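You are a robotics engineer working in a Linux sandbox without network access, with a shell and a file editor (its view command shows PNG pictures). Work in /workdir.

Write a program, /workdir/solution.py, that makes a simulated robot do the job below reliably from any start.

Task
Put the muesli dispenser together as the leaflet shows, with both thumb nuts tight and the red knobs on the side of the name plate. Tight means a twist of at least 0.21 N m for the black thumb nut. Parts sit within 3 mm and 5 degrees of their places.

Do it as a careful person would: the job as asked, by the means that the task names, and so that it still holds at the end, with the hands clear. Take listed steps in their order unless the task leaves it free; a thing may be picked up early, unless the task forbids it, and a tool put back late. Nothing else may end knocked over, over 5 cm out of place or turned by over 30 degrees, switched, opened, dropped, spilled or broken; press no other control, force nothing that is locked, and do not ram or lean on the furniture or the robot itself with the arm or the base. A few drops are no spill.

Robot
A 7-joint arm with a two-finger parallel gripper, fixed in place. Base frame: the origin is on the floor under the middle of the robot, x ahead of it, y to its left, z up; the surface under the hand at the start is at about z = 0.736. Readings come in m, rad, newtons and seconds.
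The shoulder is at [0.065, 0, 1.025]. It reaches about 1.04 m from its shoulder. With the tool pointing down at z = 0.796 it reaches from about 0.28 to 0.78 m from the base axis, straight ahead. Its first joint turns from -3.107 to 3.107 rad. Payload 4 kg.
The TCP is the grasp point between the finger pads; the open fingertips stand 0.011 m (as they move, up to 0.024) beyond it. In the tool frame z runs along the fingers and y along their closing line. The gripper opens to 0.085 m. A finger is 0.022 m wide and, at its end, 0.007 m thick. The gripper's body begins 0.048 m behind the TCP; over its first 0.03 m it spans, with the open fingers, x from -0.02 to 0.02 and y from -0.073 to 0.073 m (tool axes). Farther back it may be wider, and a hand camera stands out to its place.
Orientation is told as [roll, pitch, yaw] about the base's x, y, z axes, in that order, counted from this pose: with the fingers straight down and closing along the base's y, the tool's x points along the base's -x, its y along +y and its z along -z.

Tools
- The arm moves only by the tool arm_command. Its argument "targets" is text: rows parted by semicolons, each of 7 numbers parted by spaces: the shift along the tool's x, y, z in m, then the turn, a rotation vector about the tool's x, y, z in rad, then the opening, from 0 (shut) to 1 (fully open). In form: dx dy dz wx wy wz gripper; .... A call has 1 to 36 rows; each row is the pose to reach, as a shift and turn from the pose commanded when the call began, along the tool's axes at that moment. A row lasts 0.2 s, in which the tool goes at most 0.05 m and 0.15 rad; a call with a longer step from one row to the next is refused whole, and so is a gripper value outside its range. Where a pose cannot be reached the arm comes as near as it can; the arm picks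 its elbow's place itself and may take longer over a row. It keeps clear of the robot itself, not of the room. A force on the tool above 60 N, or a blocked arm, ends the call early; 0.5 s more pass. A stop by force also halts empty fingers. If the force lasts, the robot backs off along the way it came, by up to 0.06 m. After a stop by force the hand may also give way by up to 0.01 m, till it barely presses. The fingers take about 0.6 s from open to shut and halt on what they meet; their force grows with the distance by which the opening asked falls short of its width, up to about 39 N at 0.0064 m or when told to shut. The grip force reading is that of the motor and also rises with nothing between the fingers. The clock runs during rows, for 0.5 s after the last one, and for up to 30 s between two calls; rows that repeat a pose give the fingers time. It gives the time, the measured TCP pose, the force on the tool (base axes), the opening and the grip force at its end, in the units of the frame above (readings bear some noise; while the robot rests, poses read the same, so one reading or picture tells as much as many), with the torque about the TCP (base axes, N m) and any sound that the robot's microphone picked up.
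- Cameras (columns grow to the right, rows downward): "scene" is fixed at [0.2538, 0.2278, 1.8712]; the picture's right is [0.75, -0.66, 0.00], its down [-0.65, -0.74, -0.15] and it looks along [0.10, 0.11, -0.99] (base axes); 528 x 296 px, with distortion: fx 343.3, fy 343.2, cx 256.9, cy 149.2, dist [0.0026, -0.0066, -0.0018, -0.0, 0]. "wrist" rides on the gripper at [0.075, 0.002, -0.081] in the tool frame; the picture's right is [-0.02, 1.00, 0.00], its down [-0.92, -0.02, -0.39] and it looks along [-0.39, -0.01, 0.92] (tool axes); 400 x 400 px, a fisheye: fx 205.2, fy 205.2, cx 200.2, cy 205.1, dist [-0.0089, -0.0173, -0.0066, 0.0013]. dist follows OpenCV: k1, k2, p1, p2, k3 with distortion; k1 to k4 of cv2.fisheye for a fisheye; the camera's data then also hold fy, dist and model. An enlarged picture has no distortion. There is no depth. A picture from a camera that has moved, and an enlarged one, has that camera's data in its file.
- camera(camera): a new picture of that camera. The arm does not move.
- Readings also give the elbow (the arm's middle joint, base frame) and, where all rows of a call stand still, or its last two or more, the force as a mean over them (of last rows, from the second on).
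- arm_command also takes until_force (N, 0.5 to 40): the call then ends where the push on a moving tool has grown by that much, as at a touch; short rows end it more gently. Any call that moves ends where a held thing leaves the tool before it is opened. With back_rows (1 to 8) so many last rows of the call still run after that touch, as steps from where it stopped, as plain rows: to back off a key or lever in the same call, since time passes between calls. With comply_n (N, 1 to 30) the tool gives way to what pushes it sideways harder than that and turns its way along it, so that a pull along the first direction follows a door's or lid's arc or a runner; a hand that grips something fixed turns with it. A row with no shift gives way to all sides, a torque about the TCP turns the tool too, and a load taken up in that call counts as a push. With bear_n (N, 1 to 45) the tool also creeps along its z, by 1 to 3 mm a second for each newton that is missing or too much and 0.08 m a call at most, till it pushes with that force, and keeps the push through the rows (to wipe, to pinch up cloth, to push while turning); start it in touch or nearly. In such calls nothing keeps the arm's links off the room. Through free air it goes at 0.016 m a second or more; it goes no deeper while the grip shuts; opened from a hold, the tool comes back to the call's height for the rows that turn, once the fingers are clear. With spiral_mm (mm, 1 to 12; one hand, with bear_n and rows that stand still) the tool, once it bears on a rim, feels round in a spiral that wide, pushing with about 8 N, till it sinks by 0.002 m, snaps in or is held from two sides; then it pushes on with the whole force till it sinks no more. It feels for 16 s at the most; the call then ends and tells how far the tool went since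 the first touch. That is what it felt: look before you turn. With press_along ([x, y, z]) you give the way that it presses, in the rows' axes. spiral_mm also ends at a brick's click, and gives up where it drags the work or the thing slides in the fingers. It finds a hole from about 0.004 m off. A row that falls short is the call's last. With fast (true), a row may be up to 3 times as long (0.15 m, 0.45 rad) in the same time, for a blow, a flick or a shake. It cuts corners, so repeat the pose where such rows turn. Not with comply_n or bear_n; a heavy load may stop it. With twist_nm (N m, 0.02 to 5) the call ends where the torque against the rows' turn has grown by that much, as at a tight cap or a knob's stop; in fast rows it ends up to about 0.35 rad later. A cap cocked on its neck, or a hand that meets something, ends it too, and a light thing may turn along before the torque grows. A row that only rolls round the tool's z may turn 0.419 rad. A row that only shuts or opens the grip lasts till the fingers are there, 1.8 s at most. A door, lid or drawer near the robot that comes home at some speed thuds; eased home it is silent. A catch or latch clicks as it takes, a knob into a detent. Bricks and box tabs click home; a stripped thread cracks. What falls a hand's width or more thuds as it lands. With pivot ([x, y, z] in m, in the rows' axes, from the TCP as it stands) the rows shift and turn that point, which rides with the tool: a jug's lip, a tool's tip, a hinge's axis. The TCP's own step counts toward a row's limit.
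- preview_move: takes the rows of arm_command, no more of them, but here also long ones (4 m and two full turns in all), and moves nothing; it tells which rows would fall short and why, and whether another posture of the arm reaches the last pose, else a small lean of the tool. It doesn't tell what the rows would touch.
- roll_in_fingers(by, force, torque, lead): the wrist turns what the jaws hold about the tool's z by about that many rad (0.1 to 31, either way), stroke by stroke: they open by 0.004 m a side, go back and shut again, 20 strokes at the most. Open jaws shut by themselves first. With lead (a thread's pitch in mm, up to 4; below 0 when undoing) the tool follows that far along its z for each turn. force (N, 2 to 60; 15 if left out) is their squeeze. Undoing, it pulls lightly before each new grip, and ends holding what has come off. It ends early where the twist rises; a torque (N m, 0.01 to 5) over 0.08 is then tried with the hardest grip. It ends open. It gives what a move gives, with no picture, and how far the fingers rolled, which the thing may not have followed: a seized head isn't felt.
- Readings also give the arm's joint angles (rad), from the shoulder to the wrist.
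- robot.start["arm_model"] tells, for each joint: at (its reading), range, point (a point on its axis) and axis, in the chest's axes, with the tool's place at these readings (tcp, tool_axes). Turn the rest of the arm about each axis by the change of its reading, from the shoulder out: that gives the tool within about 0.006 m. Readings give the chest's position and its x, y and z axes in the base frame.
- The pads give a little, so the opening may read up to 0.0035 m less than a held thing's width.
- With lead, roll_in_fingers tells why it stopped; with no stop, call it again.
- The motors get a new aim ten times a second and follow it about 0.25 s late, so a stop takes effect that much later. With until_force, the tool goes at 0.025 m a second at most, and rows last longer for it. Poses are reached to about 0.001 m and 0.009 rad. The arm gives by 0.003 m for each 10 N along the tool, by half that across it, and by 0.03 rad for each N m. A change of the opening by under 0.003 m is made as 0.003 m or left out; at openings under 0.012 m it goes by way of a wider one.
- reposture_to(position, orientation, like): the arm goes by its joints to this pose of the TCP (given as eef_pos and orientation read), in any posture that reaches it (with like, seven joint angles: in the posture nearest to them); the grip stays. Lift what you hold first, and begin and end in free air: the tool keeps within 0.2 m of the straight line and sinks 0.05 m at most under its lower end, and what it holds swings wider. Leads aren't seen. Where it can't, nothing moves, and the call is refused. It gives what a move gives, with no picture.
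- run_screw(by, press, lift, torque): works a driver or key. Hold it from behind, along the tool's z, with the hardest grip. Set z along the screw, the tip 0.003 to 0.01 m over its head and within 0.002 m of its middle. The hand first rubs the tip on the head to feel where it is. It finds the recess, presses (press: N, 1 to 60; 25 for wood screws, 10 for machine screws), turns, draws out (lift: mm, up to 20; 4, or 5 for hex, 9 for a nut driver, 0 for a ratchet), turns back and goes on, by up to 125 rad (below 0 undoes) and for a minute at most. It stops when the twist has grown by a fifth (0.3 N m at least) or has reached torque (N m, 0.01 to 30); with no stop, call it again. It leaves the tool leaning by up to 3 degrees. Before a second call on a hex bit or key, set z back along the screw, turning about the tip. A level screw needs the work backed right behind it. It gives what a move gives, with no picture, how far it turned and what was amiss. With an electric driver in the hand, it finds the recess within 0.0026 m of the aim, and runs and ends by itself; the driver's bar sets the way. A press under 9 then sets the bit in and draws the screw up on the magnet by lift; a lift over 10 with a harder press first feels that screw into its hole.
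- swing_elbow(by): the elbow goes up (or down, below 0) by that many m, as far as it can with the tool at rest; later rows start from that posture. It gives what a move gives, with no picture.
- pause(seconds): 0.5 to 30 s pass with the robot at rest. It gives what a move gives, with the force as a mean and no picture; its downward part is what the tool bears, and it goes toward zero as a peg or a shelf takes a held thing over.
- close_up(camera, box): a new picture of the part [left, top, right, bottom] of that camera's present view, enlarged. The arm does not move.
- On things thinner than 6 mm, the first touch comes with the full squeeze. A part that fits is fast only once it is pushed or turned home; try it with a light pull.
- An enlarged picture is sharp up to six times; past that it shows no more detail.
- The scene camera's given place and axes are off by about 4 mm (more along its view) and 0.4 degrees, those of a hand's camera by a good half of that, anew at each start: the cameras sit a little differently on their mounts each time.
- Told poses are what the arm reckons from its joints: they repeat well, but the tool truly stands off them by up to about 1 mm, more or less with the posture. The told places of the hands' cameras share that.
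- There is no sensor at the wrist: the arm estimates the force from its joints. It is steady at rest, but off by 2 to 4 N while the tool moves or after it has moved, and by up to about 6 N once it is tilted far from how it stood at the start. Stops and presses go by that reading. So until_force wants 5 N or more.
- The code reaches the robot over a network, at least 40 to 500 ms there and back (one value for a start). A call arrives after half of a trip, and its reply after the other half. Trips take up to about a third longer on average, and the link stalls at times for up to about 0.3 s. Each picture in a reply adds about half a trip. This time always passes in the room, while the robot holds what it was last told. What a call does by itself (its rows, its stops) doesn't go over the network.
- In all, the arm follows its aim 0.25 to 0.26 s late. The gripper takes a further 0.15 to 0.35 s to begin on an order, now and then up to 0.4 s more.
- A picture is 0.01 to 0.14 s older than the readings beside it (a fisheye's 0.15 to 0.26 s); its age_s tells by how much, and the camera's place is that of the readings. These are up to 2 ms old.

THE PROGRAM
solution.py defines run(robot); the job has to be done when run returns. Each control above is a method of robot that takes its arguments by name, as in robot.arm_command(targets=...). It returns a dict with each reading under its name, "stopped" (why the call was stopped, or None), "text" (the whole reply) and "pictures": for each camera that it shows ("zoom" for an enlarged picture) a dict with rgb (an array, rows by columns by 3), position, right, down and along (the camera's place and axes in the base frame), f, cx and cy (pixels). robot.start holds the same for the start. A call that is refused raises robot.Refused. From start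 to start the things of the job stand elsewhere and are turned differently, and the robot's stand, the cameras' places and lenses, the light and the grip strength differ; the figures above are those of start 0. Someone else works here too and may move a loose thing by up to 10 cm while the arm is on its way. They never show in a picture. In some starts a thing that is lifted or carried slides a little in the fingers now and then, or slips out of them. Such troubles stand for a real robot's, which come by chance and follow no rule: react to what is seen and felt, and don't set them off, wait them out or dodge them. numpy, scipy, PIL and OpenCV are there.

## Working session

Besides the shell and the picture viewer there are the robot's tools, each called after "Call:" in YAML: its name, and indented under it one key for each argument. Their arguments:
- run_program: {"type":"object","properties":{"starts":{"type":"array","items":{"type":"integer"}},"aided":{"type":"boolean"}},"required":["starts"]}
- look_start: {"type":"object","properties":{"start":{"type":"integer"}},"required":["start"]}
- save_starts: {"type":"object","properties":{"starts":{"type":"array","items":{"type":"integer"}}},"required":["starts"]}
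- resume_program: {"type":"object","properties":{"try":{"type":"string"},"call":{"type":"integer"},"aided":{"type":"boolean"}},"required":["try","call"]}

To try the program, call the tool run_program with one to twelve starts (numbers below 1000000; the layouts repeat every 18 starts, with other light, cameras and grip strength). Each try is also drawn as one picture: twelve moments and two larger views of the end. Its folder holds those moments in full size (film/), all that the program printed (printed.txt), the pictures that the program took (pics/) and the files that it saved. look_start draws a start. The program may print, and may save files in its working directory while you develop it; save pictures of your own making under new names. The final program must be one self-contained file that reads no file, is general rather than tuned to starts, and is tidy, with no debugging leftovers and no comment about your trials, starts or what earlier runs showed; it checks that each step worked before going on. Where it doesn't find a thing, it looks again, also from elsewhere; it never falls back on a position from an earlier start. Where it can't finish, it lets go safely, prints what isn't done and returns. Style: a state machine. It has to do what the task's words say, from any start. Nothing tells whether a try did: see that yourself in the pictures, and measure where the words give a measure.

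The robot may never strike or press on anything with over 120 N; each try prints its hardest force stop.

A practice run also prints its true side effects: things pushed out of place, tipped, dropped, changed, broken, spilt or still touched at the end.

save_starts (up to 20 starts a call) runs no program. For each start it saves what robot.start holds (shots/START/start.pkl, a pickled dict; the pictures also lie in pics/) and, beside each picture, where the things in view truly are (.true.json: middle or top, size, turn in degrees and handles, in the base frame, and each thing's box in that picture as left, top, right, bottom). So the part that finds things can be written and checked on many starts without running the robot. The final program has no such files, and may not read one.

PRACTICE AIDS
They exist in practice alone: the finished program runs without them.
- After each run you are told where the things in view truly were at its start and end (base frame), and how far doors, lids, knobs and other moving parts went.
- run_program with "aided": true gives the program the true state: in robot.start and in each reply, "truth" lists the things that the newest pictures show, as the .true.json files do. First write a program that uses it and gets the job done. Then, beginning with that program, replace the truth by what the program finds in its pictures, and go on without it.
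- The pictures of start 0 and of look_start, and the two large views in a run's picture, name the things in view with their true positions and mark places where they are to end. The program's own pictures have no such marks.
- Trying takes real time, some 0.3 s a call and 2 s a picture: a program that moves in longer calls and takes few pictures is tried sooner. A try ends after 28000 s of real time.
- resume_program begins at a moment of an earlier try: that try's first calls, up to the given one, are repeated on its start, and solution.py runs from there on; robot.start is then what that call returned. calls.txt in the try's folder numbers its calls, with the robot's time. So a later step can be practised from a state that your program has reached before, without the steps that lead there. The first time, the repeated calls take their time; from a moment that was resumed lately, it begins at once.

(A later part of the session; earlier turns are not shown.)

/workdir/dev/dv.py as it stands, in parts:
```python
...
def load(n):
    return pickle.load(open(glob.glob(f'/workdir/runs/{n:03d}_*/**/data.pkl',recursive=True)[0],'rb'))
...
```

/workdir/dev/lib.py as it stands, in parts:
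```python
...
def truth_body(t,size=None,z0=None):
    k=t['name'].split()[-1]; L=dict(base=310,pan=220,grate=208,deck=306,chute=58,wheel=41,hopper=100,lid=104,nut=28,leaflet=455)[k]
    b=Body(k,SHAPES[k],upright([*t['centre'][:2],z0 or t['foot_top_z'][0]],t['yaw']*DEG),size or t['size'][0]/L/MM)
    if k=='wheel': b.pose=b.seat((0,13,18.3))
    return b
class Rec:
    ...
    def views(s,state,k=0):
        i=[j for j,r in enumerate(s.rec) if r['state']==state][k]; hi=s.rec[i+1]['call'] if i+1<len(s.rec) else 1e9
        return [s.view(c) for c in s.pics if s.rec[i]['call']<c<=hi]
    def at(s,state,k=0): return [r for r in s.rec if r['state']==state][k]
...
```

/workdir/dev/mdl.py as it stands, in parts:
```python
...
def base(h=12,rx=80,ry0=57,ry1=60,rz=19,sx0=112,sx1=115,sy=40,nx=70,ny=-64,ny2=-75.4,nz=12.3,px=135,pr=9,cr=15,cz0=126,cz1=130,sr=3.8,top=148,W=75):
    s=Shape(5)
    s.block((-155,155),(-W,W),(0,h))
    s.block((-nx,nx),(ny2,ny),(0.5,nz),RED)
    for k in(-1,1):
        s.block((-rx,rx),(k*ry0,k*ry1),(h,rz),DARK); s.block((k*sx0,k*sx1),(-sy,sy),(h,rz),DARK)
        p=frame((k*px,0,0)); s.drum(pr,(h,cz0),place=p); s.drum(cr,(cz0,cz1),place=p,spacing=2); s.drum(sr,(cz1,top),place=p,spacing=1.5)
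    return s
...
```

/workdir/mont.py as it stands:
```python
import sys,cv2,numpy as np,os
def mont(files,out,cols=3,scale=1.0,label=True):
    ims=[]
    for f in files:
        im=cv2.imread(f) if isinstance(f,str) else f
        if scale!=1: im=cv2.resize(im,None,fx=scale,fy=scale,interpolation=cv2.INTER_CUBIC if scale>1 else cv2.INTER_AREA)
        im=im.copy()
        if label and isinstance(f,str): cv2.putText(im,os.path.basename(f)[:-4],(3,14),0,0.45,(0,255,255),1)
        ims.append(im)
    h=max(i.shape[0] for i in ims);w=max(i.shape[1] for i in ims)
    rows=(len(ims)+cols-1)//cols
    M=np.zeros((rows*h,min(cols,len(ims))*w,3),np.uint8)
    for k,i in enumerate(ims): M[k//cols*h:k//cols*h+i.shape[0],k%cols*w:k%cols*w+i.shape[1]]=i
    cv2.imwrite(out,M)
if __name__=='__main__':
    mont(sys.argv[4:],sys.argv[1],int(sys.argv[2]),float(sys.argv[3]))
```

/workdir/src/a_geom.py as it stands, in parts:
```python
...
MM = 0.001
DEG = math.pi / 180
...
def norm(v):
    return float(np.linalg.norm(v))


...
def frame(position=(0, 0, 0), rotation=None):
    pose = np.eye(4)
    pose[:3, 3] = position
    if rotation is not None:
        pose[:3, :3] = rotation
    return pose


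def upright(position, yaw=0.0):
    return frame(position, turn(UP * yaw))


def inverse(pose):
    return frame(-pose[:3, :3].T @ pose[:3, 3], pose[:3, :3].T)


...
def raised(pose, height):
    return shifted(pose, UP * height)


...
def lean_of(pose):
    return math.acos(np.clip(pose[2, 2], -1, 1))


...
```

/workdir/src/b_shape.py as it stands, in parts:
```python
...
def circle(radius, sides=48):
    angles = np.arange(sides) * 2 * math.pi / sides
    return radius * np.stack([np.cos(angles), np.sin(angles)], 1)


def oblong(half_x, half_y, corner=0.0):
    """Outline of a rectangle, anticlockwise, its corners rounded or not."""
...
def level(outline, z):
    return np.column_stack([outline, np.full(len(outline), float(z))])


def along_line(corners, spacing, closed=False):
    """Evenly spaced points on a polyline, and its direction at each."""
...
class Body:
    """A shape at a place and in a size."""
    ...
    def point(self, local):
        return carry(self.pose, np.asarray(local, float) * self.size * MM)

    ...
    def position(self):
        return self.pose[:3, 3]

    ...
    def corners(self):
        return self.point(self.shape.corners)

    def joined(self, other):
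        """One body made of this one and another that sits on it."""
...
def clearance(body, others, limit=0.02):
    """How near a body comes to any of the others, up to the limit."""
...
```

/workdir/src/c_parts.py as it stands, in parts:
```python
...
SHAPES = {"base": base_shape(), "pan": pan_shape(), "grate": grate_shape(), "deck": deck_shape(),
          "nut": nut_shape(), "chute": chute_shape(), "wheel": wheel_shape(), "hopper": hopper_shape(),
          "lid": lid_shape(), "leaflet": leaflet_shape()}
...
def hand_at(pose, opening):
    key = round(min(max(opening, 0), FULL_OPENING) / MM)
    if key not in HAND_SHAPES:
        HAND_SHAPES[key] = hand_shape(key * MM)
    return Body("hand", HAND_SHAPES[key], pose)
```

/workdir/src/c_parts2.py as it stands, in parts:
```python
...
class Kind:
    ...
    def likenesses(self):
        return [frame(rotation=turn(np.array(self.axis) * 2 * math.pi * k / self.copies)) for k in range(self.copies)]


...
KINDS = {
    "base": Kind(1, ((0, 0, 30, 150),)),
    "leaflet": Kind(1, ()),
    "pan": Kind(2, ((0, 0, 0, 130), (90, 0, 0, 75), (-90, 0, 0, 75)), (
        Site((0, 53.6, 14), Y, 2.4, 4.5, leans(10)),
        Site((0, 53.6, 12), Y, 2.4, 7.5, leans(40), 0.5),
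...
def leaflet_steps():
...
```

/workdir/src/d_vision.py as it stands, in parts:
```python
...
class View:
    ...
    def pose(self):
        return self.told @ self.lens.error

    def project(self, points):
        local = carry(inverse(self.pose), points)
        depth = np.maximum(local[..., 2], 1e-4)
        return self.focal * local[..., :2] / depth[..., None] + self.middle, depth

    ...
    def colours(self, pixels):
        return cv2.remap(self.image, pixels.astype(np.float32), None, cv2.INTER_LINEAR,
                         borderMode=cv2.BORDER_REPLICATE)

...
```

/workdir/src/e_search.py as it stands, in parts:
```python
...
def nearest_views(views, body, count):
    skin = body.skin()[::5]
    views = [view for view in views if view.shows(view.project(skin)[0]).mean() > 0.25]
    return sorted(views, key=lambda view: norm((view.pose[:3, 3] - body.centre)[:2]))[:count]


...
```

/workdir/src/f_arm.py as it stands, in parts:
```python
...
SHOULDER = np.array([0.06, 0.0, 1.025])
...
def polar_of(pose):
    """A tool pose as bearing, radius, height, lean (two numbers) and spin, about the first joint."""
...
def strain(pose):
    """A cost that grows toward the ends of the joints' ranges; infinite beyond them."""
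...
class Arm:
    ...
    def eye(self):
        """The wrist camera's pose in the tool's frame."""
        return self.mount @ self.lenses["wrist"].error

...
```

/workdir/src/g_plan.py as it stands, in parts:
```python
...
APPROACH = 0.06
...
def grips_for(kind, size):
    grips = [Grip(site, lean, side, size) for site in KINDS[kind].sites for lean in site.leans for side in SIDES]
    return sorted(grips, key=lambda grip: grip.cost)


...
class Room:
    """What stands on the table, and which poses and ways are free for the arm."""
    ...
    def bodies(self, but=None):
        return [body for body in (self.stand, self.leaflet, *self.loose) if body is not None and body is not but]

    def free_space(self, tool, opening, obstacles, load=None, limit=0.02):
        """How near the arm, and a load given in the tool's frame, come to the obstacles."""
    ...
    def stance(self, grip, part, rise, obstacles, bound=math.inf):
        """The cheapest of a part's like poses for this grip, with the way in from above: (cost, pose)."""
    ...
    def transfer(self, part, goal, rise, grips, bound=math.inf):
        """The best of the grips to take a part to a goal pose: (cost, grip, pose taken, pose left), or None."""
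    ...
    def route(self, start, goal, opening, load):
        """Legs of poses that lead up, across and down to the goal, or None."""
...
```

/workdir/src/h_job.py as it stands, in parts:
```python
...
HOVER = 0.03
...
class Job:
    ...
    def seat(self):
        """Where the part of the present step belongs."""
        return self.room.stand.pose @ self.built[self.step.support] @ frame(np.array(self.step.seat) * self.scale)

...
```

```bash
cd /workdir/runs && for s in 0 2; do sed -n '/== approach/,$p' 009_start$s/log.txt | grep -E 'pan [0-9]|OFF|FIXED' | cut -c1-150; done; cd ../dev; cat > pl.py <<'EOF'
from lib import *
import json
def layout(n):
    T={}
    for f in glob.glob(f'/workdir/shots/{n}/pics/*.true.json'):
        d=json.load(open(f)); d=d if isinstance(d,list) else d['things']
        for t in d: T[(t['name'],tuple(t['centre']))]=t
    T=list(T.values()); base=truth_body([t for t in T if 'base' in t['name']][0])
    room=Room(base.position[2]); room.stand=base
    for t in T:
        if 'leaf' in t['name']: room.leaflet=truth_body(t,z0=room.table)
        elif 'base' not in t['name']: room.loose.append(truth_body(t,base.size,room.table))
    if room.leaflet is None:
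        for f in glob.glob(f'/workdir/runs/00[67]_start{n}/data.pkl'):
            for p in pickle.load(open(f,'rb'))['pics']:
                for t in p['truth'] or []:
                    if 'leaf' in t['name']: room.leaflet=truth_body(t,z0=room.table)
    return room
if __name__=='__main__':
  for n in map(int,sys.argv[1:]):
    room=layout(n); built={'base':np.eye(4)}; out=[]; t0=time.time(); sc=room.stand.size*MM
    for st in leaflet_steps():
        built[st.name]=built[st.support]@frame(np.array(st.seat)*sc); seat=room.stand.pose@built[st.name]
        grips=grips_for(st.kind,room.stand.size); rise=st.entry*sc+HOVER
        parts=[p for p in room.loose if p.kind==st.kind]
        plans=[(room.transfer(p,seat,rise,grips),p) for p in parts]; ok=[p for p in plans if p[0]]
        if ok:
            pl,part=min(ok,key=lambda p:p[0][0]); tool=pl[2]@pl[1].pose; load=part.at(inverse(pl[1].pose)); room.loose.remove(part)
            r=room.route(raised(tool,APPROACH),raised(pl[3]@pl[1].pose,rise),pl[1].width,load)
            out.append('%s %.1f/%d%s'%(st.kind[:2],pl[0],round(180-lean_of(tool)/DEG),'' if r else 'NOROUTE'))
        elif parts:
            part=parts[0]; ob=room.bodies(but=part); room.loose.remove(part)
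            out.append('%s NO(%d,%d)'%(st.kind[:2].upper(),sum(room.stance(g,part,APPROACH,ob)[1] is not None for g in grips),sum(room.stance(g,part.at(seat),rise,ob)[1] is not None for g in grips)))
        else: out.append('-')
        room.stand=room.stand.joined(Body(st.kind,SHAPES[st.kind],seat,room.stand.size))
    print(n,'L' if room.leaflet else ' ',' '.join(out),'t%.0f'%(time.time()-t0),flush=True)
EOF
python3 pl.py 0 1 2 3 4 5 6 7 8 > ../tmp/a.txt & python3 pl.py 9 10 11 12 13 14 15 16 17 > ../tmp/b.txt; wait; cat ../tmp/[ab].txt
```

```text
  FIXED pan 0.67 true [-0.7  2.4  0.2] tilt 0/0.0 yaw 1.4
  fit0 pan 0.91/342 moved [-3.85  0.65  0.15] [0.16 0.04 0.13] true [-0.1 -0.   0.5] tilt 0/0.2 yaw 0.6
  fit1 pan 0.91/242 moved [-0.04 -0.16 -1.26] [ 1.54 -0.67  0.76] true [0.8 0.3 0.5] tilt 1/2.0 yaw 0.4
  fit2 pan 0.90/181 moved [-0.53  1.03 -0.64] [ 0.51  1.08 -0.69] true [0.3 0.1 0. ] tilt 0/1.2 yaw 0.7
  OFF [-0.9   1.47 38.07] [ 0.87  0.86 -0.19]
  fit4 pan 0.73/248 moved [-0.27 -0.03  0.01] [-0.09 -0.32 -0.08] true [-0.6  1.   0.4] tilt 1/0.1 yaw 0.5
  OFF [-1.02 -0.04 11.49] [-0.12 -0.08 -0.39]
  fit6 pan 0.78/199 moved [ 0.88 -1.55 -1.14] [ 0.62  1.   -1.15] true [-0.4 -1.4 -1. ] tilt 1/1.1 yaw -1.1
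  OFF [ 1.17 -0.94  9.93] [ 0.62  0.87 -1.06]
  fit8 pan 0.82/194 moved [ 0.32 -0.16 -0.38] [-0.08  0.05 -0.02] true [-0.5 -2.  -0.6] tilt 1/0.3 yaw -1.3
  OFF [ 0.08 -0.72 10.1 ] [-0.14  0.22 -0.33]
  fit10 pan 0.82/196 moved [ 0.17 -0.09 -0.33] [-0.21 -0.01 -0.01] true [-0.  -1.1 -0.8] tilt 2/0.4 yaw -0.8
  OFF [ 0.83  0.35 10.86] [-0.3  -0.29  0.18]
  FIXED pan 0.54 true [-0.9 -6.8 -0.8] tilt 0/0.0 yaw 1.2
  fit0 pan 0.60/325 moved [ 5.07 -0.23  1.11] [0.09 0.06 1.49] true [ 0.3 -0.   0.4] tilt 0/0.1 yaw 1.4
  FIXED pan 0.82 true [ 0.2 -1.2 -2.8] tilt 1/3.9 yaw 1.0
  fit1 pan 0.60/160 moved [ 2.31  0.28 -0.64] [ 3.64 -1.56  0.47] true [ 0.2 -0.   0.3] tilt 1/4.0 yaw 0.8
  fit2 pan 0.68/171 moved [-1.35 -0.   -2.01] [ 1.73 -0.26  0.04] true [-0.4 -1.1 -0.5] tilt 3/1.5 yaw 0.4
  OFF [-0.91 -1.66 36.41] [ 1.44 -0.32  0.24]
  fit4 pan 0.82/170 moved [ 0.12 -1.27  0.09] [-0.26 -0.75  0.73] true [ 1.2 -1.2 -1.6] tilt 5/1.4 yaw 1.1
  OFF [ 1.27 -1.18 11.35] [-0.16 -1.4   0.93]
  FIXED pan 0.78 true [ 1.6 -1.  -1.7] tilt 5/0.6 yaw 1.1
  fit6 pan 0.60/167 moved [1.35 1.36 2.19] [0.33 0.3  0.5 ] true [0.4 0.1 0.5] tilt 5/1.0 yaw 1.5
  OFF [ 0.82  0.21 12.34] [0.21 0.97 0.48]
  fit8 pan 0.84/180 moved [-1.39 -0.93 -2.11] [ 2.25 -0.57 -0.42] true [ 0.7 -1.  -0.8] tilt 4/2.3 yaw 1.6
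  OFF [-1.11 -0.1  11.99] [ 2.22 -0.73 -0.45]
  fit10 pan 0.76/169 moved [ 1.1  -0.19  1.52] [-1.71 -1.86  0.31] true [ 1.  -1.1 -0.5] tilt 9/3.0 yaw 1.5
  OFF [ 1.65 -1.91 11.29] [-2.01 -2.21  0.63]
0 L pa 0.4/0 GR NO(19,0) de 0.0/0 nu 0.3/0 nu 1.2/30 ch 0.0/0 ch 0.1/0 wh 0.3/0 wh 1.6/0 ho 0.0/0 ho 0.5/30 li 0.0/0 li 0.1/5 t17
1 L pa 0.4/0 gr 1.4/45 de 0.9/0 nu 0.3/0 nu 0.6/20 ch 0.1/0 CH NO(4,6) wh 0.3/10 wh 2.1/10 ho 0.0/0 ho 0.5/30 li 0.1/5 li 0.4/20 t17
2 L pa 0.4/0 GR NO(37,0) de 0.0/0 nu 0.3/0 nu 0.5/15 ch 0.0/0 ch 0.1/0 wh 0.3/10 wh 1.7/10 ho 0.0/0 ho 0.0/0 li 0.0/0 li 0.0/0 t19
3 L pa 0.4/0 GR NO(31,0) de 0.0/0 nu 0.4/5 nu 0.3/0 ch 0.0/0 ch 0.0/0 wh 0.3/10 wh 0.4/0 ho 0.4/20 ho 0.4/20 li 0.3/15 li 0.7/35 t16
4   pa 0.4/0 GR NO(38,0) de 0.2/10 nu 0.3/0 nu 0.4/5 ch 0.0/0 ch 0.1/0 wh 0.3/10 wh 0.3/10 ho 0.0/0 ho 0.5/30 li 0.0/0 li 0.0/0 t17
5 L pa 0.4/0 GR NO(36,0) de 0.2/10 nu 0.3/0 nu 0.4/0 ch 0.0/0 ch 0.0/0 wh 0.3/10 wh 0.7/10 ho 0.0/0 ho 0.2/10 li 0.0/0 li 0.0/0 t19
6   pa 0.4/0 GR NO(36,0) de 0.2/10 nu 0.3/0 nu 0.3/0 ch 0.0/0 ch 0.4/20 wh 0.3/10 wh 1.6/0 ho 0.0/0 ho 0.5/30 li 0.0/0 li 0.0/0 t17
7 L pa 0.4/0 GR NO(41,0) de 0.2/10 nu 0.5/5 NU NO(0,34) ch 0.1/0 ch 0.2/0 wh 0.7/10 wh 1.7/0 ho 0.0/0 ho 0.4/20 li 0.0/0 li 0.0/0 t19
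8 L pa 0.4/0 GR NO(22,0) de 0.0/0 nu 0.3/0 nu 0.5/10 ch 0.0/0 ch 0.0/0 wh 0.3/10 wh 1.8/0 ho 0.0/0 ho 0.7/30 li 0.0/0 li 0.2/10 t14
9 L pa 0.4/0 GR NO(42,0) de 0.2/10 nu 0.3/0 nu 0.7/0 ch 0.0/0 ch 0.0/0 wh 0.2/10 wh 0.2/10 ho 0.2/10 ho 0.3/10 li 0.0/0 li 0.0/0 t17
10   pa 0.4/0 GR NO(32,0) de 0.0/0 nu 0.3/0 nu 0.4/0 ch 0.0/0 ch 0.1/0 wh 0.4/0 wh 1.6/0 ho 0.4/20 ho 0.4/20 li 0.0/0 li 0.1/0 t20
11 L pa 0.4/0 GR NO(34,0) de 0.0/0 nu 0.3/0 nu 0.4/5 ch 0.0/0 ch 0.0/0 wh 0.5/10 wh 2.2/30 ho 0.0/0 ho 1.1/45 li 0.0/0 li 0.2/5 t22
12   pa 0.4/0 GR NO(35,0) de 0.0/0 nu 0.3/0 NU NO(0,34) ch 0.0/0 ch 0.2/0 wh 0.4/0 wh 1.9/10 ho 0.1/0 ho 0.2/10 li 0.0/0 li 0.1/5 t18
13 L pa 0.4/0 GR NO(38,0) de 0.2/10 nu 0.3/0 nu 0.5/10 ch 0.0/0 ch 0.0/0 wh 0.6/10 wh 1.5/0 ho 0.0/0 ho 0.4/20 li 0.0/0 li 0.0/0 t18
14   pa 0.4/0 GR NO(39,0) de 0.0/0 nu 0.3/0 nu 0.4/5 ch 0.0/0 ch 0.2/10 wh 0.3/10 wh 1.6/0 ho 0.5/20 ho 0.5/30 li 0.0/0 li 0.0/0 t16
15 L pa 0.4/0 GR NO(32,0) de 0.0/0 nu 0.3/0 nu 0.4/0 ch 0.0/0 ch 0.2/10 wh 0.3/10 wh 0.3/10 ho 0.3/10 ho 0.5/20 li 0.0/0 li 0.0/0 t16
16 L pa 0.4/0 GR NO(26,0) de 0.0/0 nu 0.3/0 nu 0.4/0 ch 0.0/0 ch 0.0/0 wh 1.7/10 wh 2.3/20 ho 0.0/0 ho 0.2/10 li 0.1/0 li 0.1/0 t17
17 L pa 0.4/0 GR NO(39,0) de 0.2/10 nu 0.3/0 nu 0.3/0 ch 0.0/0 ch 0.3/0 wh 0.3/10 wh 0.7/10 ho 0.0/0 ho 0.0/0 li 0.0/0 li 0.0/0 t17
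```

```bash
cd /workdir/runs && python3 ../mont.py ../tmp/m.png 1 0.8 009_start2/f001.jpg 009_start2/f004.jpg 009_start2/f010.jpg; sed -n '/== grasp/,$p' 009_start2/log.txt | grep ' c[0-9]' | cut -c1-130; sed -n '/== approach/,$p' 009_start5/log.txt | grep -E 'pan [0-9]|CHECK| c[0-9]' | cut -c1-130
```

```text
   c47 t104 arm_  [400.7 332.8 806.2] F [-0.1 -2.   0.2] T [0.4  0.14 0.16] w20.7 q3 0.10 q7 0.65   
   c48 t106 arm_ {'until_force': 10} [400.5 333.8 776.7] F [-0.8 -1.7  1. ] T [ 0.31 -0.06  0.2 ] w20.7 q3 0.10 q7 0.65   
   c49 t108 arm_  [400.6 333.9 776.8] F [-1.9 -2.4  5.4] T [ 0.18 -0.02  0.18] w2.7 q3 0.10 q7 0.65   
   c50 t110 arm_  [400.8 334.  836.6] F [ 0.5 -1.1 -1.2] T [0.29 0.22 0.2 ] w2.7 q3 0.10 q7 0.63   
   c54 t116 arm_  [519.9  48.8 823. ] F [1.1 0.2 0.9] T [0.12 0.31 0.18] w2.7 q3 0.20 q7 1.31   
   c58 t119 arm_  [517.5  51.1 796.7] F [-1.8 -1.1  3.1] T [ 0.49 -0.16  0.2 ] w2.7 q3 0.18 q7 1.31   
   c62 t122 arm_  [517.3  51.3 795.4] F [ 1.9 -2.7 -0.8] T [ 0.35 -0.06  0.2 ] w2.7 q3 0.23 q7 1.25   
   c66 t125 arm_  [516.4  51.  796.9] F [ 0.  -1.4  6.7] T [0.18 0.41 0.09] w2.7 q3 0.21 q7 1.26   
   c70 t128 arm_  [516.6  52.1 792.3] F [-0.3 -1.9  3.6] T [ 0.43 -0.18  0.2 ] w2.7 q3 0.22 q7 1.24   
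   c74 t132 arm_  [517.4  52.3 792.7] F [ 2.4 -2.2  1.9] T [ 0.07 -0.09  0.47] w3.1 q3 0.26 q7 1.19   
   c41 t96 arm_  [320.9 247.3 956.5] F [-0.9 -1.9 -0.1] T [ 0.23 -0.27  0.09] w85.1 q3 0.08 q7 -0.25   
   c42 t100 arm_  [227.5 322.9 833.4] F [-1.3 -0.1  0.8] T [ 0.02 -0.15  0.02] w85.1 q3 -0.21 q7 0.56   
   c43 t102 arm_  [227.4 323.6 833.7] F [-0.9 -0.3  1. ] T [ 0.14 -0.11  0.01] w20.7 q3 -0.21 q7 0.56   
  FIXED pan 0.61 true [-0.4  2.6  1.3] tilt 0/0.0 yaw 0.5
  fit0 pan 0.71/294 moved [-4.59  0.68 -1.37] [ 0.14 -0.2   0.84] true [0.3 0.  0.3] tilt 0/0.2 yaw 0.4
   c47 t104 arm_  [227.5 316.9 802.3] F [-0.8 -0.9  1.1] T [ 0.1  -0.22  0.06] w20.7 q3 -0.17 q7 0.59   
   c48 t107 arm_ {'until_force': 10} [228.1 318.  772.2] F [ 0.3 -2.   1.4] T [0.26 0.02 0.06] w20.7 q3 -0.14 q7 0.57   
   c49 t109 arm_  [228.1 318.  772.3] F [ 0.4 -1.6  1.7] T [0.22 0.02 0.04] w2.8 q3 -0.14 q7 0.57   
   c50 t111 arm_  [227.6 317.6 832.4] F [-0.2 -2.8 -0.5] T [ 0.41 -0.13 -0.17] w2.8 q3 -0.20 q7 0.61   
  fit1 pan 0.93/240 moved [ 0.07 -0.83 -1.55] [ 1.6  -0.63  0.84] true [ 0.6  0.2 -0.3] tilt 1/2.0 yaw 0.3
   c54 t118 arm_  [530.  104.9 948.3] F [-0.8 -0.8 -0.8] T [ 0.14 -0.17 -0.01] w2.8 q3 0.48 q7 -0.96   
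   c55 t121 arm_  [562.7  28.7 822.7] F [-1.3 -2.8 -1.3] T [ 0.57 -0.36 -0.06] w2.8 q3 0.56 q7 -1.17   
  fit2 pan 0.77/249 moved [-0.45  0.87 -0.6 ] [ 0.04  0.55 -0.68] true [0.1 0.9 0.1] tilt 1/0.5 yaw 0.5
   c59 t124 arm_  [563.7  29.1 795.8] F [-1.  -1.7  0.4] T [ 0.25 -0.31  0.04] w2.8 q3 0.53 q7 -1.15   
  fit4 pan 0.75/243 moved [ 0.04  0.01 -0.32] [-0.03  0.05 -0.02] true [0.8 1.4 0.3] tilt 0/0.3 yaw -0.0
   c63 t127 arm_ {'until_force': 8} [563.1  28.6 788.5] F [ 0.2 -2.1 -1.3] T [ 0.34 -0.12  0.11] w2.8 q3 0.52 q7 -1.14   
   c64 t128 arm_ {'until_force': 8} [563.9  30.  786. ] F [-0.7 -2.1  1.8] T [ 0.32 -0.33  0.07] w2.8 q3 0.53 q7 -1.14   
  fit6 pan 0.77/166 moved [ 1.4  -1.47 -1.03] [ 0.81  0.89 -1.11] true [-1.3 -0.8 -0.9] tilt 0/1.2 yaw -0.7
   c68 t131 arm_  [563.9  30.  786. ] F [-0.7 -2.1  2.3] T [ 0.27 -0.3   0.08] w20.0 q3 0.53 q7 -1.14   
   c69 t133 arm_  [565.   29.9 831.3] F [-0.3 -0.8  0.7] T [ 0.12 -0.03 -0.08] w20.0 q3 0.56 q7 -1.18   
  fit9 pan 0.76/215 moved [ 0.12 -0.2  -0.64] [ 0.46  0.76 -0.14] true [-1.5 -1.1 -1.6] tilt 0/2.0 yaw -0.9
  CHECK pan [ 1.02 -0.9  -1.54] [ 1.35  1.53 -1.12]
```

View /workdir/tmp/m.png

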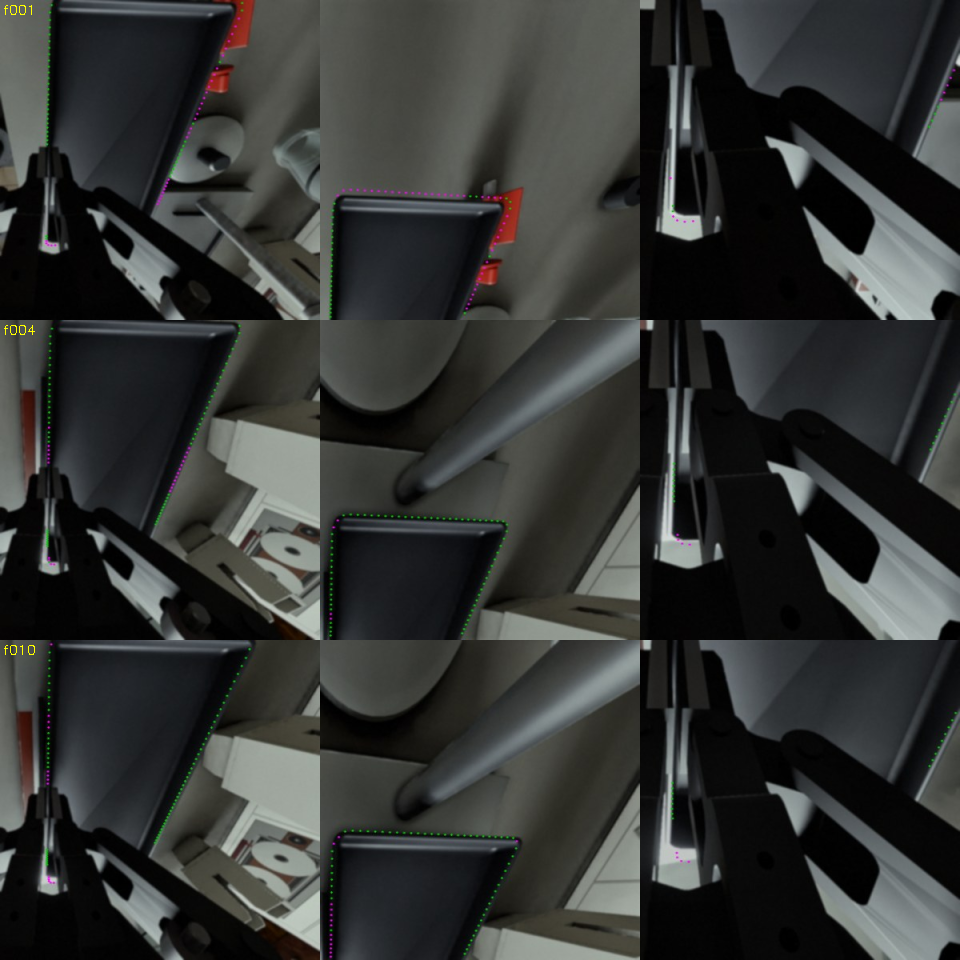

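```bash
cd /workdir/dev && python3 - <<'EOF'
from lib import *
ims=[]
for n,c,yaw in ((0,(0.097,0.465),-49),(2,(0.45,0.321),-105),(5,(0.276,0.331),105)):
    R=Rec(f'009_start{n}'); r=R.at('approach'); b=Body('pan',SHAPES['pan'],upright((*c,r['table']),yaw*DEG),r['stand'][2])
    vs=nearest_views(R.views('survey'),b,1)+R.views('approach')[:1]
    for v in vs:
        U,V=np.meshgrid(np.arange(-122,122,0.4),np.arange(-66,66,0.4)); P=np.dstack([U,V,np.full(U.shape,17.5)])
        im=v.colours(v.project(b.point(P))[0]); im=(255*(im/im.max())**0.6).astype('u1')[:,:,::-1].copy()
        for p in along_line(level(oblong(109.7,54.8,6),0),6,True)[0]: cv2.circle(im,(int((p[0]+122)/0.4),int((p[1]+66)/0.4)),1,(0,255,0),-1)
        ims.append(im)
mont(ims,'/workdir/tmp/m.png',2)
EOF
```

```text
(no output)
```

View /workdir/tmp/m.png

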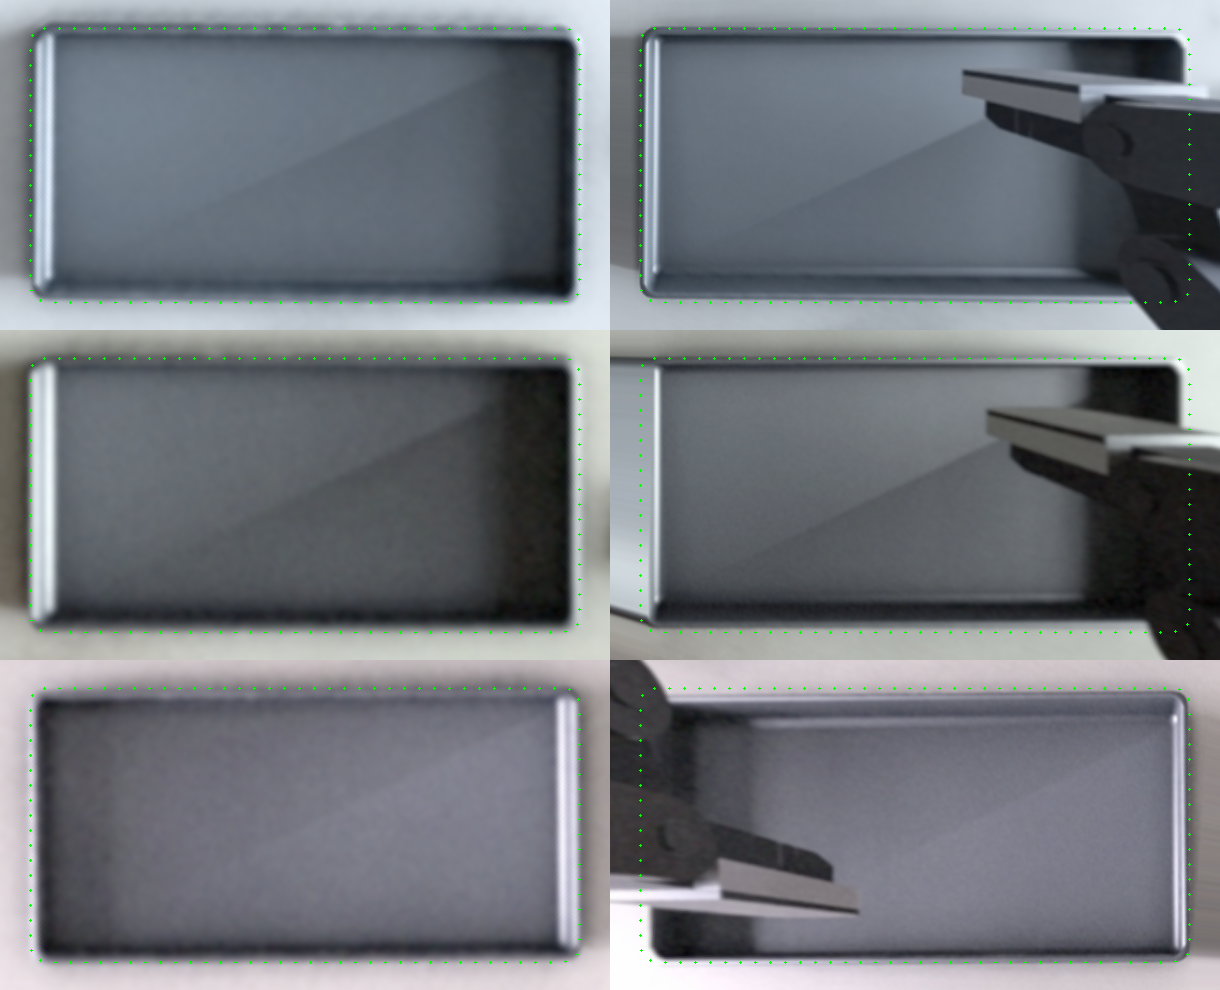

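```bash
cd /workdir/dev && python3 - <<'EOF'
from pl import *
for n in (7,12):
    room=layout(n); part=max([p for p in room.loose if p.kind=='nut'],key=lambda p:norm(p.position[:2])); ob=room.bodies(but=part)
    print(n,part.position,norm((part.position-SHOULDER)[:2]),[(o.kind,round(norm((o.position-part.position)[:2]),3)) for o in ob if norm((o.position-part.position)[:2])<0.3])
    for g in grips_for('nut',room.stand.size):
        for L in KINDS['nut'].likenesses():
            t=part.pose@L@g.pose
            if strain(t)<9: print('  ',round(g.cost/DEG),polar_of(t)[3:],'low %.3f'%(hand_at(t,g.gape).corners()[:,2].min()-room.table),[(o.kind,round(room.free_space(t,g.gape,[o]),3)) for o in ob if room.free_space(t,g.gape,[o])<0.01][:2]) if abs(polar_of(t)[5])<1 else 0
room=layout(0); sc=room.stand.size*MM
ch=Body('chute',SHAPES['chute'],room.stand.seat((58,0,112)),room.stand.size); room.stand=room.stand.joined(ch)
for p in room.loose:
    if p.kind=='wheel':
        pl=room.transfer(p,ch.seat((0,0,54)),0.08,grips_for('wheel',p.size)); print(pl[0],pl[1].cost,pl[1].width,polar_of(pl[2]@pl[1].pose),polar_of(pl[3]@pl[1].pose),clearance(hand_at(pl[3]@pl[1].pose,pl[1].gape),[ch]))
EOF
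```

```text
7 [ 0.68  -0.526  0.733] 0.813065802995059 [('leaflet', 0.267), ('chute', 0.115), ('hopper', 0.179), ('lid', 0.262)]
   20 [-0.071 -0.342 -0.206] low 0.005 [('leaflet', np.float64(-0.023)), ('chute', np.float64(-0.001))]
   20 [ 0.111 -0.331  0.322] low 0.005 [('leaflet', np.float64(-0.015)), ('chute', np.float64(-0.002))]
   20 [-0.071 -0.342 -0.206] low 0.005 [('leaflet', np.float64(-0.023)), ('chute', np.float64(-0.001))]
   20 [ 0.111 -0.331  0.322] low 0.005 [('leaflet', np.float64(-0.015)), ('chute', np.float64(-0.002))]
   25 [-0.293 -0.324 -0.735] low 0.005 [('leaflet', np.float64(-0.035)), ('chute', np.float64(0.002))]
   25 [-0.089 -0.427 -0.206] low 0.005 [('leaflet', np.float64(-0.022)), ('chute', np.float64(-0.001))]
   25 [ 0.139 -0.414  0.323] low 0.005 [('leaflet', np.float64(-0.013)), ('chute', np.float64(-0.001))]
   25 [-0.293 -0.324 -0.735] low 0.005 [('leaflet', np.float64(-0.035)), ('chute', np.float64(0.002))]
   25 [-0.089 -0.427 -0.206] low 0.005 [('leaflet', np.float64(-0.022)), ('chute', np.float64(-0.001))]
   25 [ 0.139 -0.414  0.323] low 0.005 [('leaflet', np.float64(-0.013)), ('chute', np.float64(-0.001))]
   30 [-0.352 -0.388 -0.737] low 0.005 [('leaflet', np.float64(-0.038)), ('chute', np.float64(-0.001))]
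   30 [-0.108 -0.512 -0.207] low 0.005 [('leaflet', np.float64(-0.023)), ('chute', np.float64(-0.002))]
   30 [ 0.167 -0.496  0.324] low 0.005 [('leaflet', np.float64(-0.011)), ('chute', np.float64(-0.017))]
   30 [ 0.395 -0.344  0.854] low 0.005 [('leaflet', np.float64(0.002)), ('chute', np.float64(-0.0))]
   30 [-0.352 -0.388 -0.737] low 0.005 [('leaflet', np.float64(-0.038)), ('chute', np.float64(-0.001))]
   30 [-0.108 -0.512 -0.207] low 0.005 [('leaflet', np.float64(-0.023)), ('chute', np.float64(-0.002))]
   30 [ 0.167 -0.496  0.324] low 0.005 [('leaflet', np.float64(-0.011)), ('chute', np.float64(-0.017))]
   30 [ 0.395 -0.344  0.854] low 0.005 [('leaflet', np.float64(0.002)), ('chute', np.float64(-0.0))]
   35 [-0.412 -0.451 -0.739] low 0.005 [('leaflet', np.float64(-0.04)), ('chute', np.float64(-0.001))]
   35 [-0.126 -0.598 -0.208] low 0.005 [('leaflet', np.float64(-0.023)), ('chute', np.float64(-0.001))]
   35 [ 0.195 -0.579  0.325] low 0.005 [('leaflet', np.float64(-0.007)), ('chute', np.float64(-0.002))]
   35 [ 0.461 -0.4    0.856] low 0.005 [('leaflet', np.float64(0.002)), ('chute', np.float64(-0.002))]
   35 [-0.412 -0.451 -0.739] low 0.005 [('leaflet', np.float64(-0.04)), ('chute', np.float64(-0.001))]
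   35 [-0.126 -0.598 -0.208] low 0.005 [('leaflet', np.float64(-0.023)), ('chute', np.float64(-0.001))]
   35 [ 0.195 -0.579  0.325] low 0.005 [('leaflet', np.float64(-0.007)), ('chute', np.float64(-0.002))]
   35 [ 0.461 -0.4    0.856] low 0.005 [('leaflet', np.float64(0.002)), ('chute', np.float64(-0.002))]
   40 [-0.471 -0.515 -0.741] low 0.005 [('leaflet', np.float64(-0.041)), ('chute', np.float64(-0.001))]
   40 [ 0.224 -0.661  0.326] low 0.005 [('leaflet', np.float64(-0.005)), ('chute', np.float64(-0.002))]
   40 [ 0.528 -0.456  0.858] low 0.005 [('leaflet', np.float64(0.003)), ('chute', np.float64(-0.001))]
   40 [-0.471 -0.515 -0.741] low 0.005 [('leaflet', np.float64(-0.041)), ('chute', np.float64(-0.001))]
   40 [ 0.224 -0.661  0.326] low 0.005 [('leaflet', np.float64(-0.005)), ('chute', np.float64(-0.002))]
   40 [ 0.528 -0.456  0.858] low 0.005 [('leaflet', np.float64(0.003)), ('chute', np.float64(-0.001))]
12 [0.434 0.729 0.737] 0.8193393680276811 [('chute', 0.247), ('wheel', 0.198), ('hopper', 0.098), ('lid', 0.297)]
   20 [-0.054 -0.345 -0.156] low 0.005 [('hopper', np.float64(-0.037))]
   20 [ 0.127 -0.325  0.373] low 0.005 [('hopper', np.float64(-0.034))]
   20 [-0.054 -0.345 -0.156] low 0.005 [('hopper', np.float64(-0.037))]
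   20 [ 0.127 -0.325  0.373] low 0.005 [('hopper', np.float64(-0.034))]
   25 [-0.276 -0.338 -0.685] low 0.005 [('hopper', np.float64(-0.034))]
   25 [-0.068 -0.431 -0.156] low 0.005 [('hopper', np.float64(-0.032))]
   25 [ 0.159 -0.406  0.373] low 0.005 [('hopper', np.float64(-0.029))]
   25 [-0.276 -0.338 -0.685] low 0.005 [('hopper', np.float64(-0.034))]
   25 [-0.068 -0.431 -0.156] low 0.005 [('hopper', np.float64(-0.032))]
   25 [ 0.159 -0.406  0.373] low 0.005 [('hopper', np.float64(-0.029))]
   30 [-0.332 -0.405 -0.687] low 0.005 [('hopper', np.float64(-0.041))]
   30 [-0.082 -0.517 -0.156] low 0.005 [('hopper', np.float64(-0.035))]
   30 [ 0.192 -0.487  0.374] low 0.005 [('hopper', np.float64(-0.034))]
   30 [ 0.411 -0.324  0.904] low 0.005 [('hopper', np.float64(-0.039))]
   30 [ 0.411 -0.324  0.904] low 0.005 [('hopper', np.float64(-0.039))]
   30 [-0.332 -0.405 -0.687] low 0.005 [('hopper', np.float64(-0.041))]
   30 [-0.082 -0.517 -0.156] low 0.005 [('hopper', np.float64(-0.035))]
   30 [ 0.192 -0.487  0.374] low 0.005 [('hopper', np.float64(-0.034))]
   35 [-0.388 -0.472 -0.689] low 0.005 [('hopper', np.float64(-0.04))]
   35 [-0.095 -0.603 -0.157] low 0.005 [('hopper', np.float64(-0.037))]
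   35 [ 0.224 -0.568  0.375] low 0.005 [('hopper', np.float64(-0.038))]
   35 [ 0.481 -0.377  0.906] low 0.005 [('hopper', np.float64(-0.039))]
   35 [ 0.481 -0.377  0.906] low 0.005 [('hopper', np.float64(-0.039))]
   35 [-0.388 -0.472 -0.689] low 0.005 [('hopper', np.float64(-0.04))]
   35 [-0.095 -0.603 -0.157] low 0.005 [('hopper', np.float64(-0.037))]
   35 [ 0.224 -0.568  0.375] low 0.005 [('hopper', np.float64(-0.038))]
   40 [-0.445 -0.538 -0.69 ] low 0.005 [('hopper', np.float64(-0.039))]
   40 [ 0.257 -0.649  0.377] low 0.005 [('hopper', np.float64(-0.04))]
   40 [ 0.55  -0.429  0.908] low 0.005 [('hopper', np.float64(-0.039))]
   40 [ 0.55  -0.429  0.908] low 0.005 [('hopper', np.float64(-0.039))]
   40 [-0.445 -0.538 -0.69 ] low 0.005 [('hopper', np.float64(-0.039))]
   40 [ 0.257 -0.649  0.377] low 0.005 [('hopper', np.float64(-0.04))]
1.5891252011041155 1.0 0.04385806451612903 [ 1.574  0.684  0.782  0.    -0.     1.812] [ 0.738  0.571  0.929  0.    -0.    -1.314] 0.0020935483870966882
0.2257887930746191 0.17453292519943295 0.007974193548387097 [ 0.481  0.534  0.771 -0.173 -0.026 -1.424] [ 0.71   0.516  0.919  0.049 -0.167  0.285] 0.012122761059292473
```

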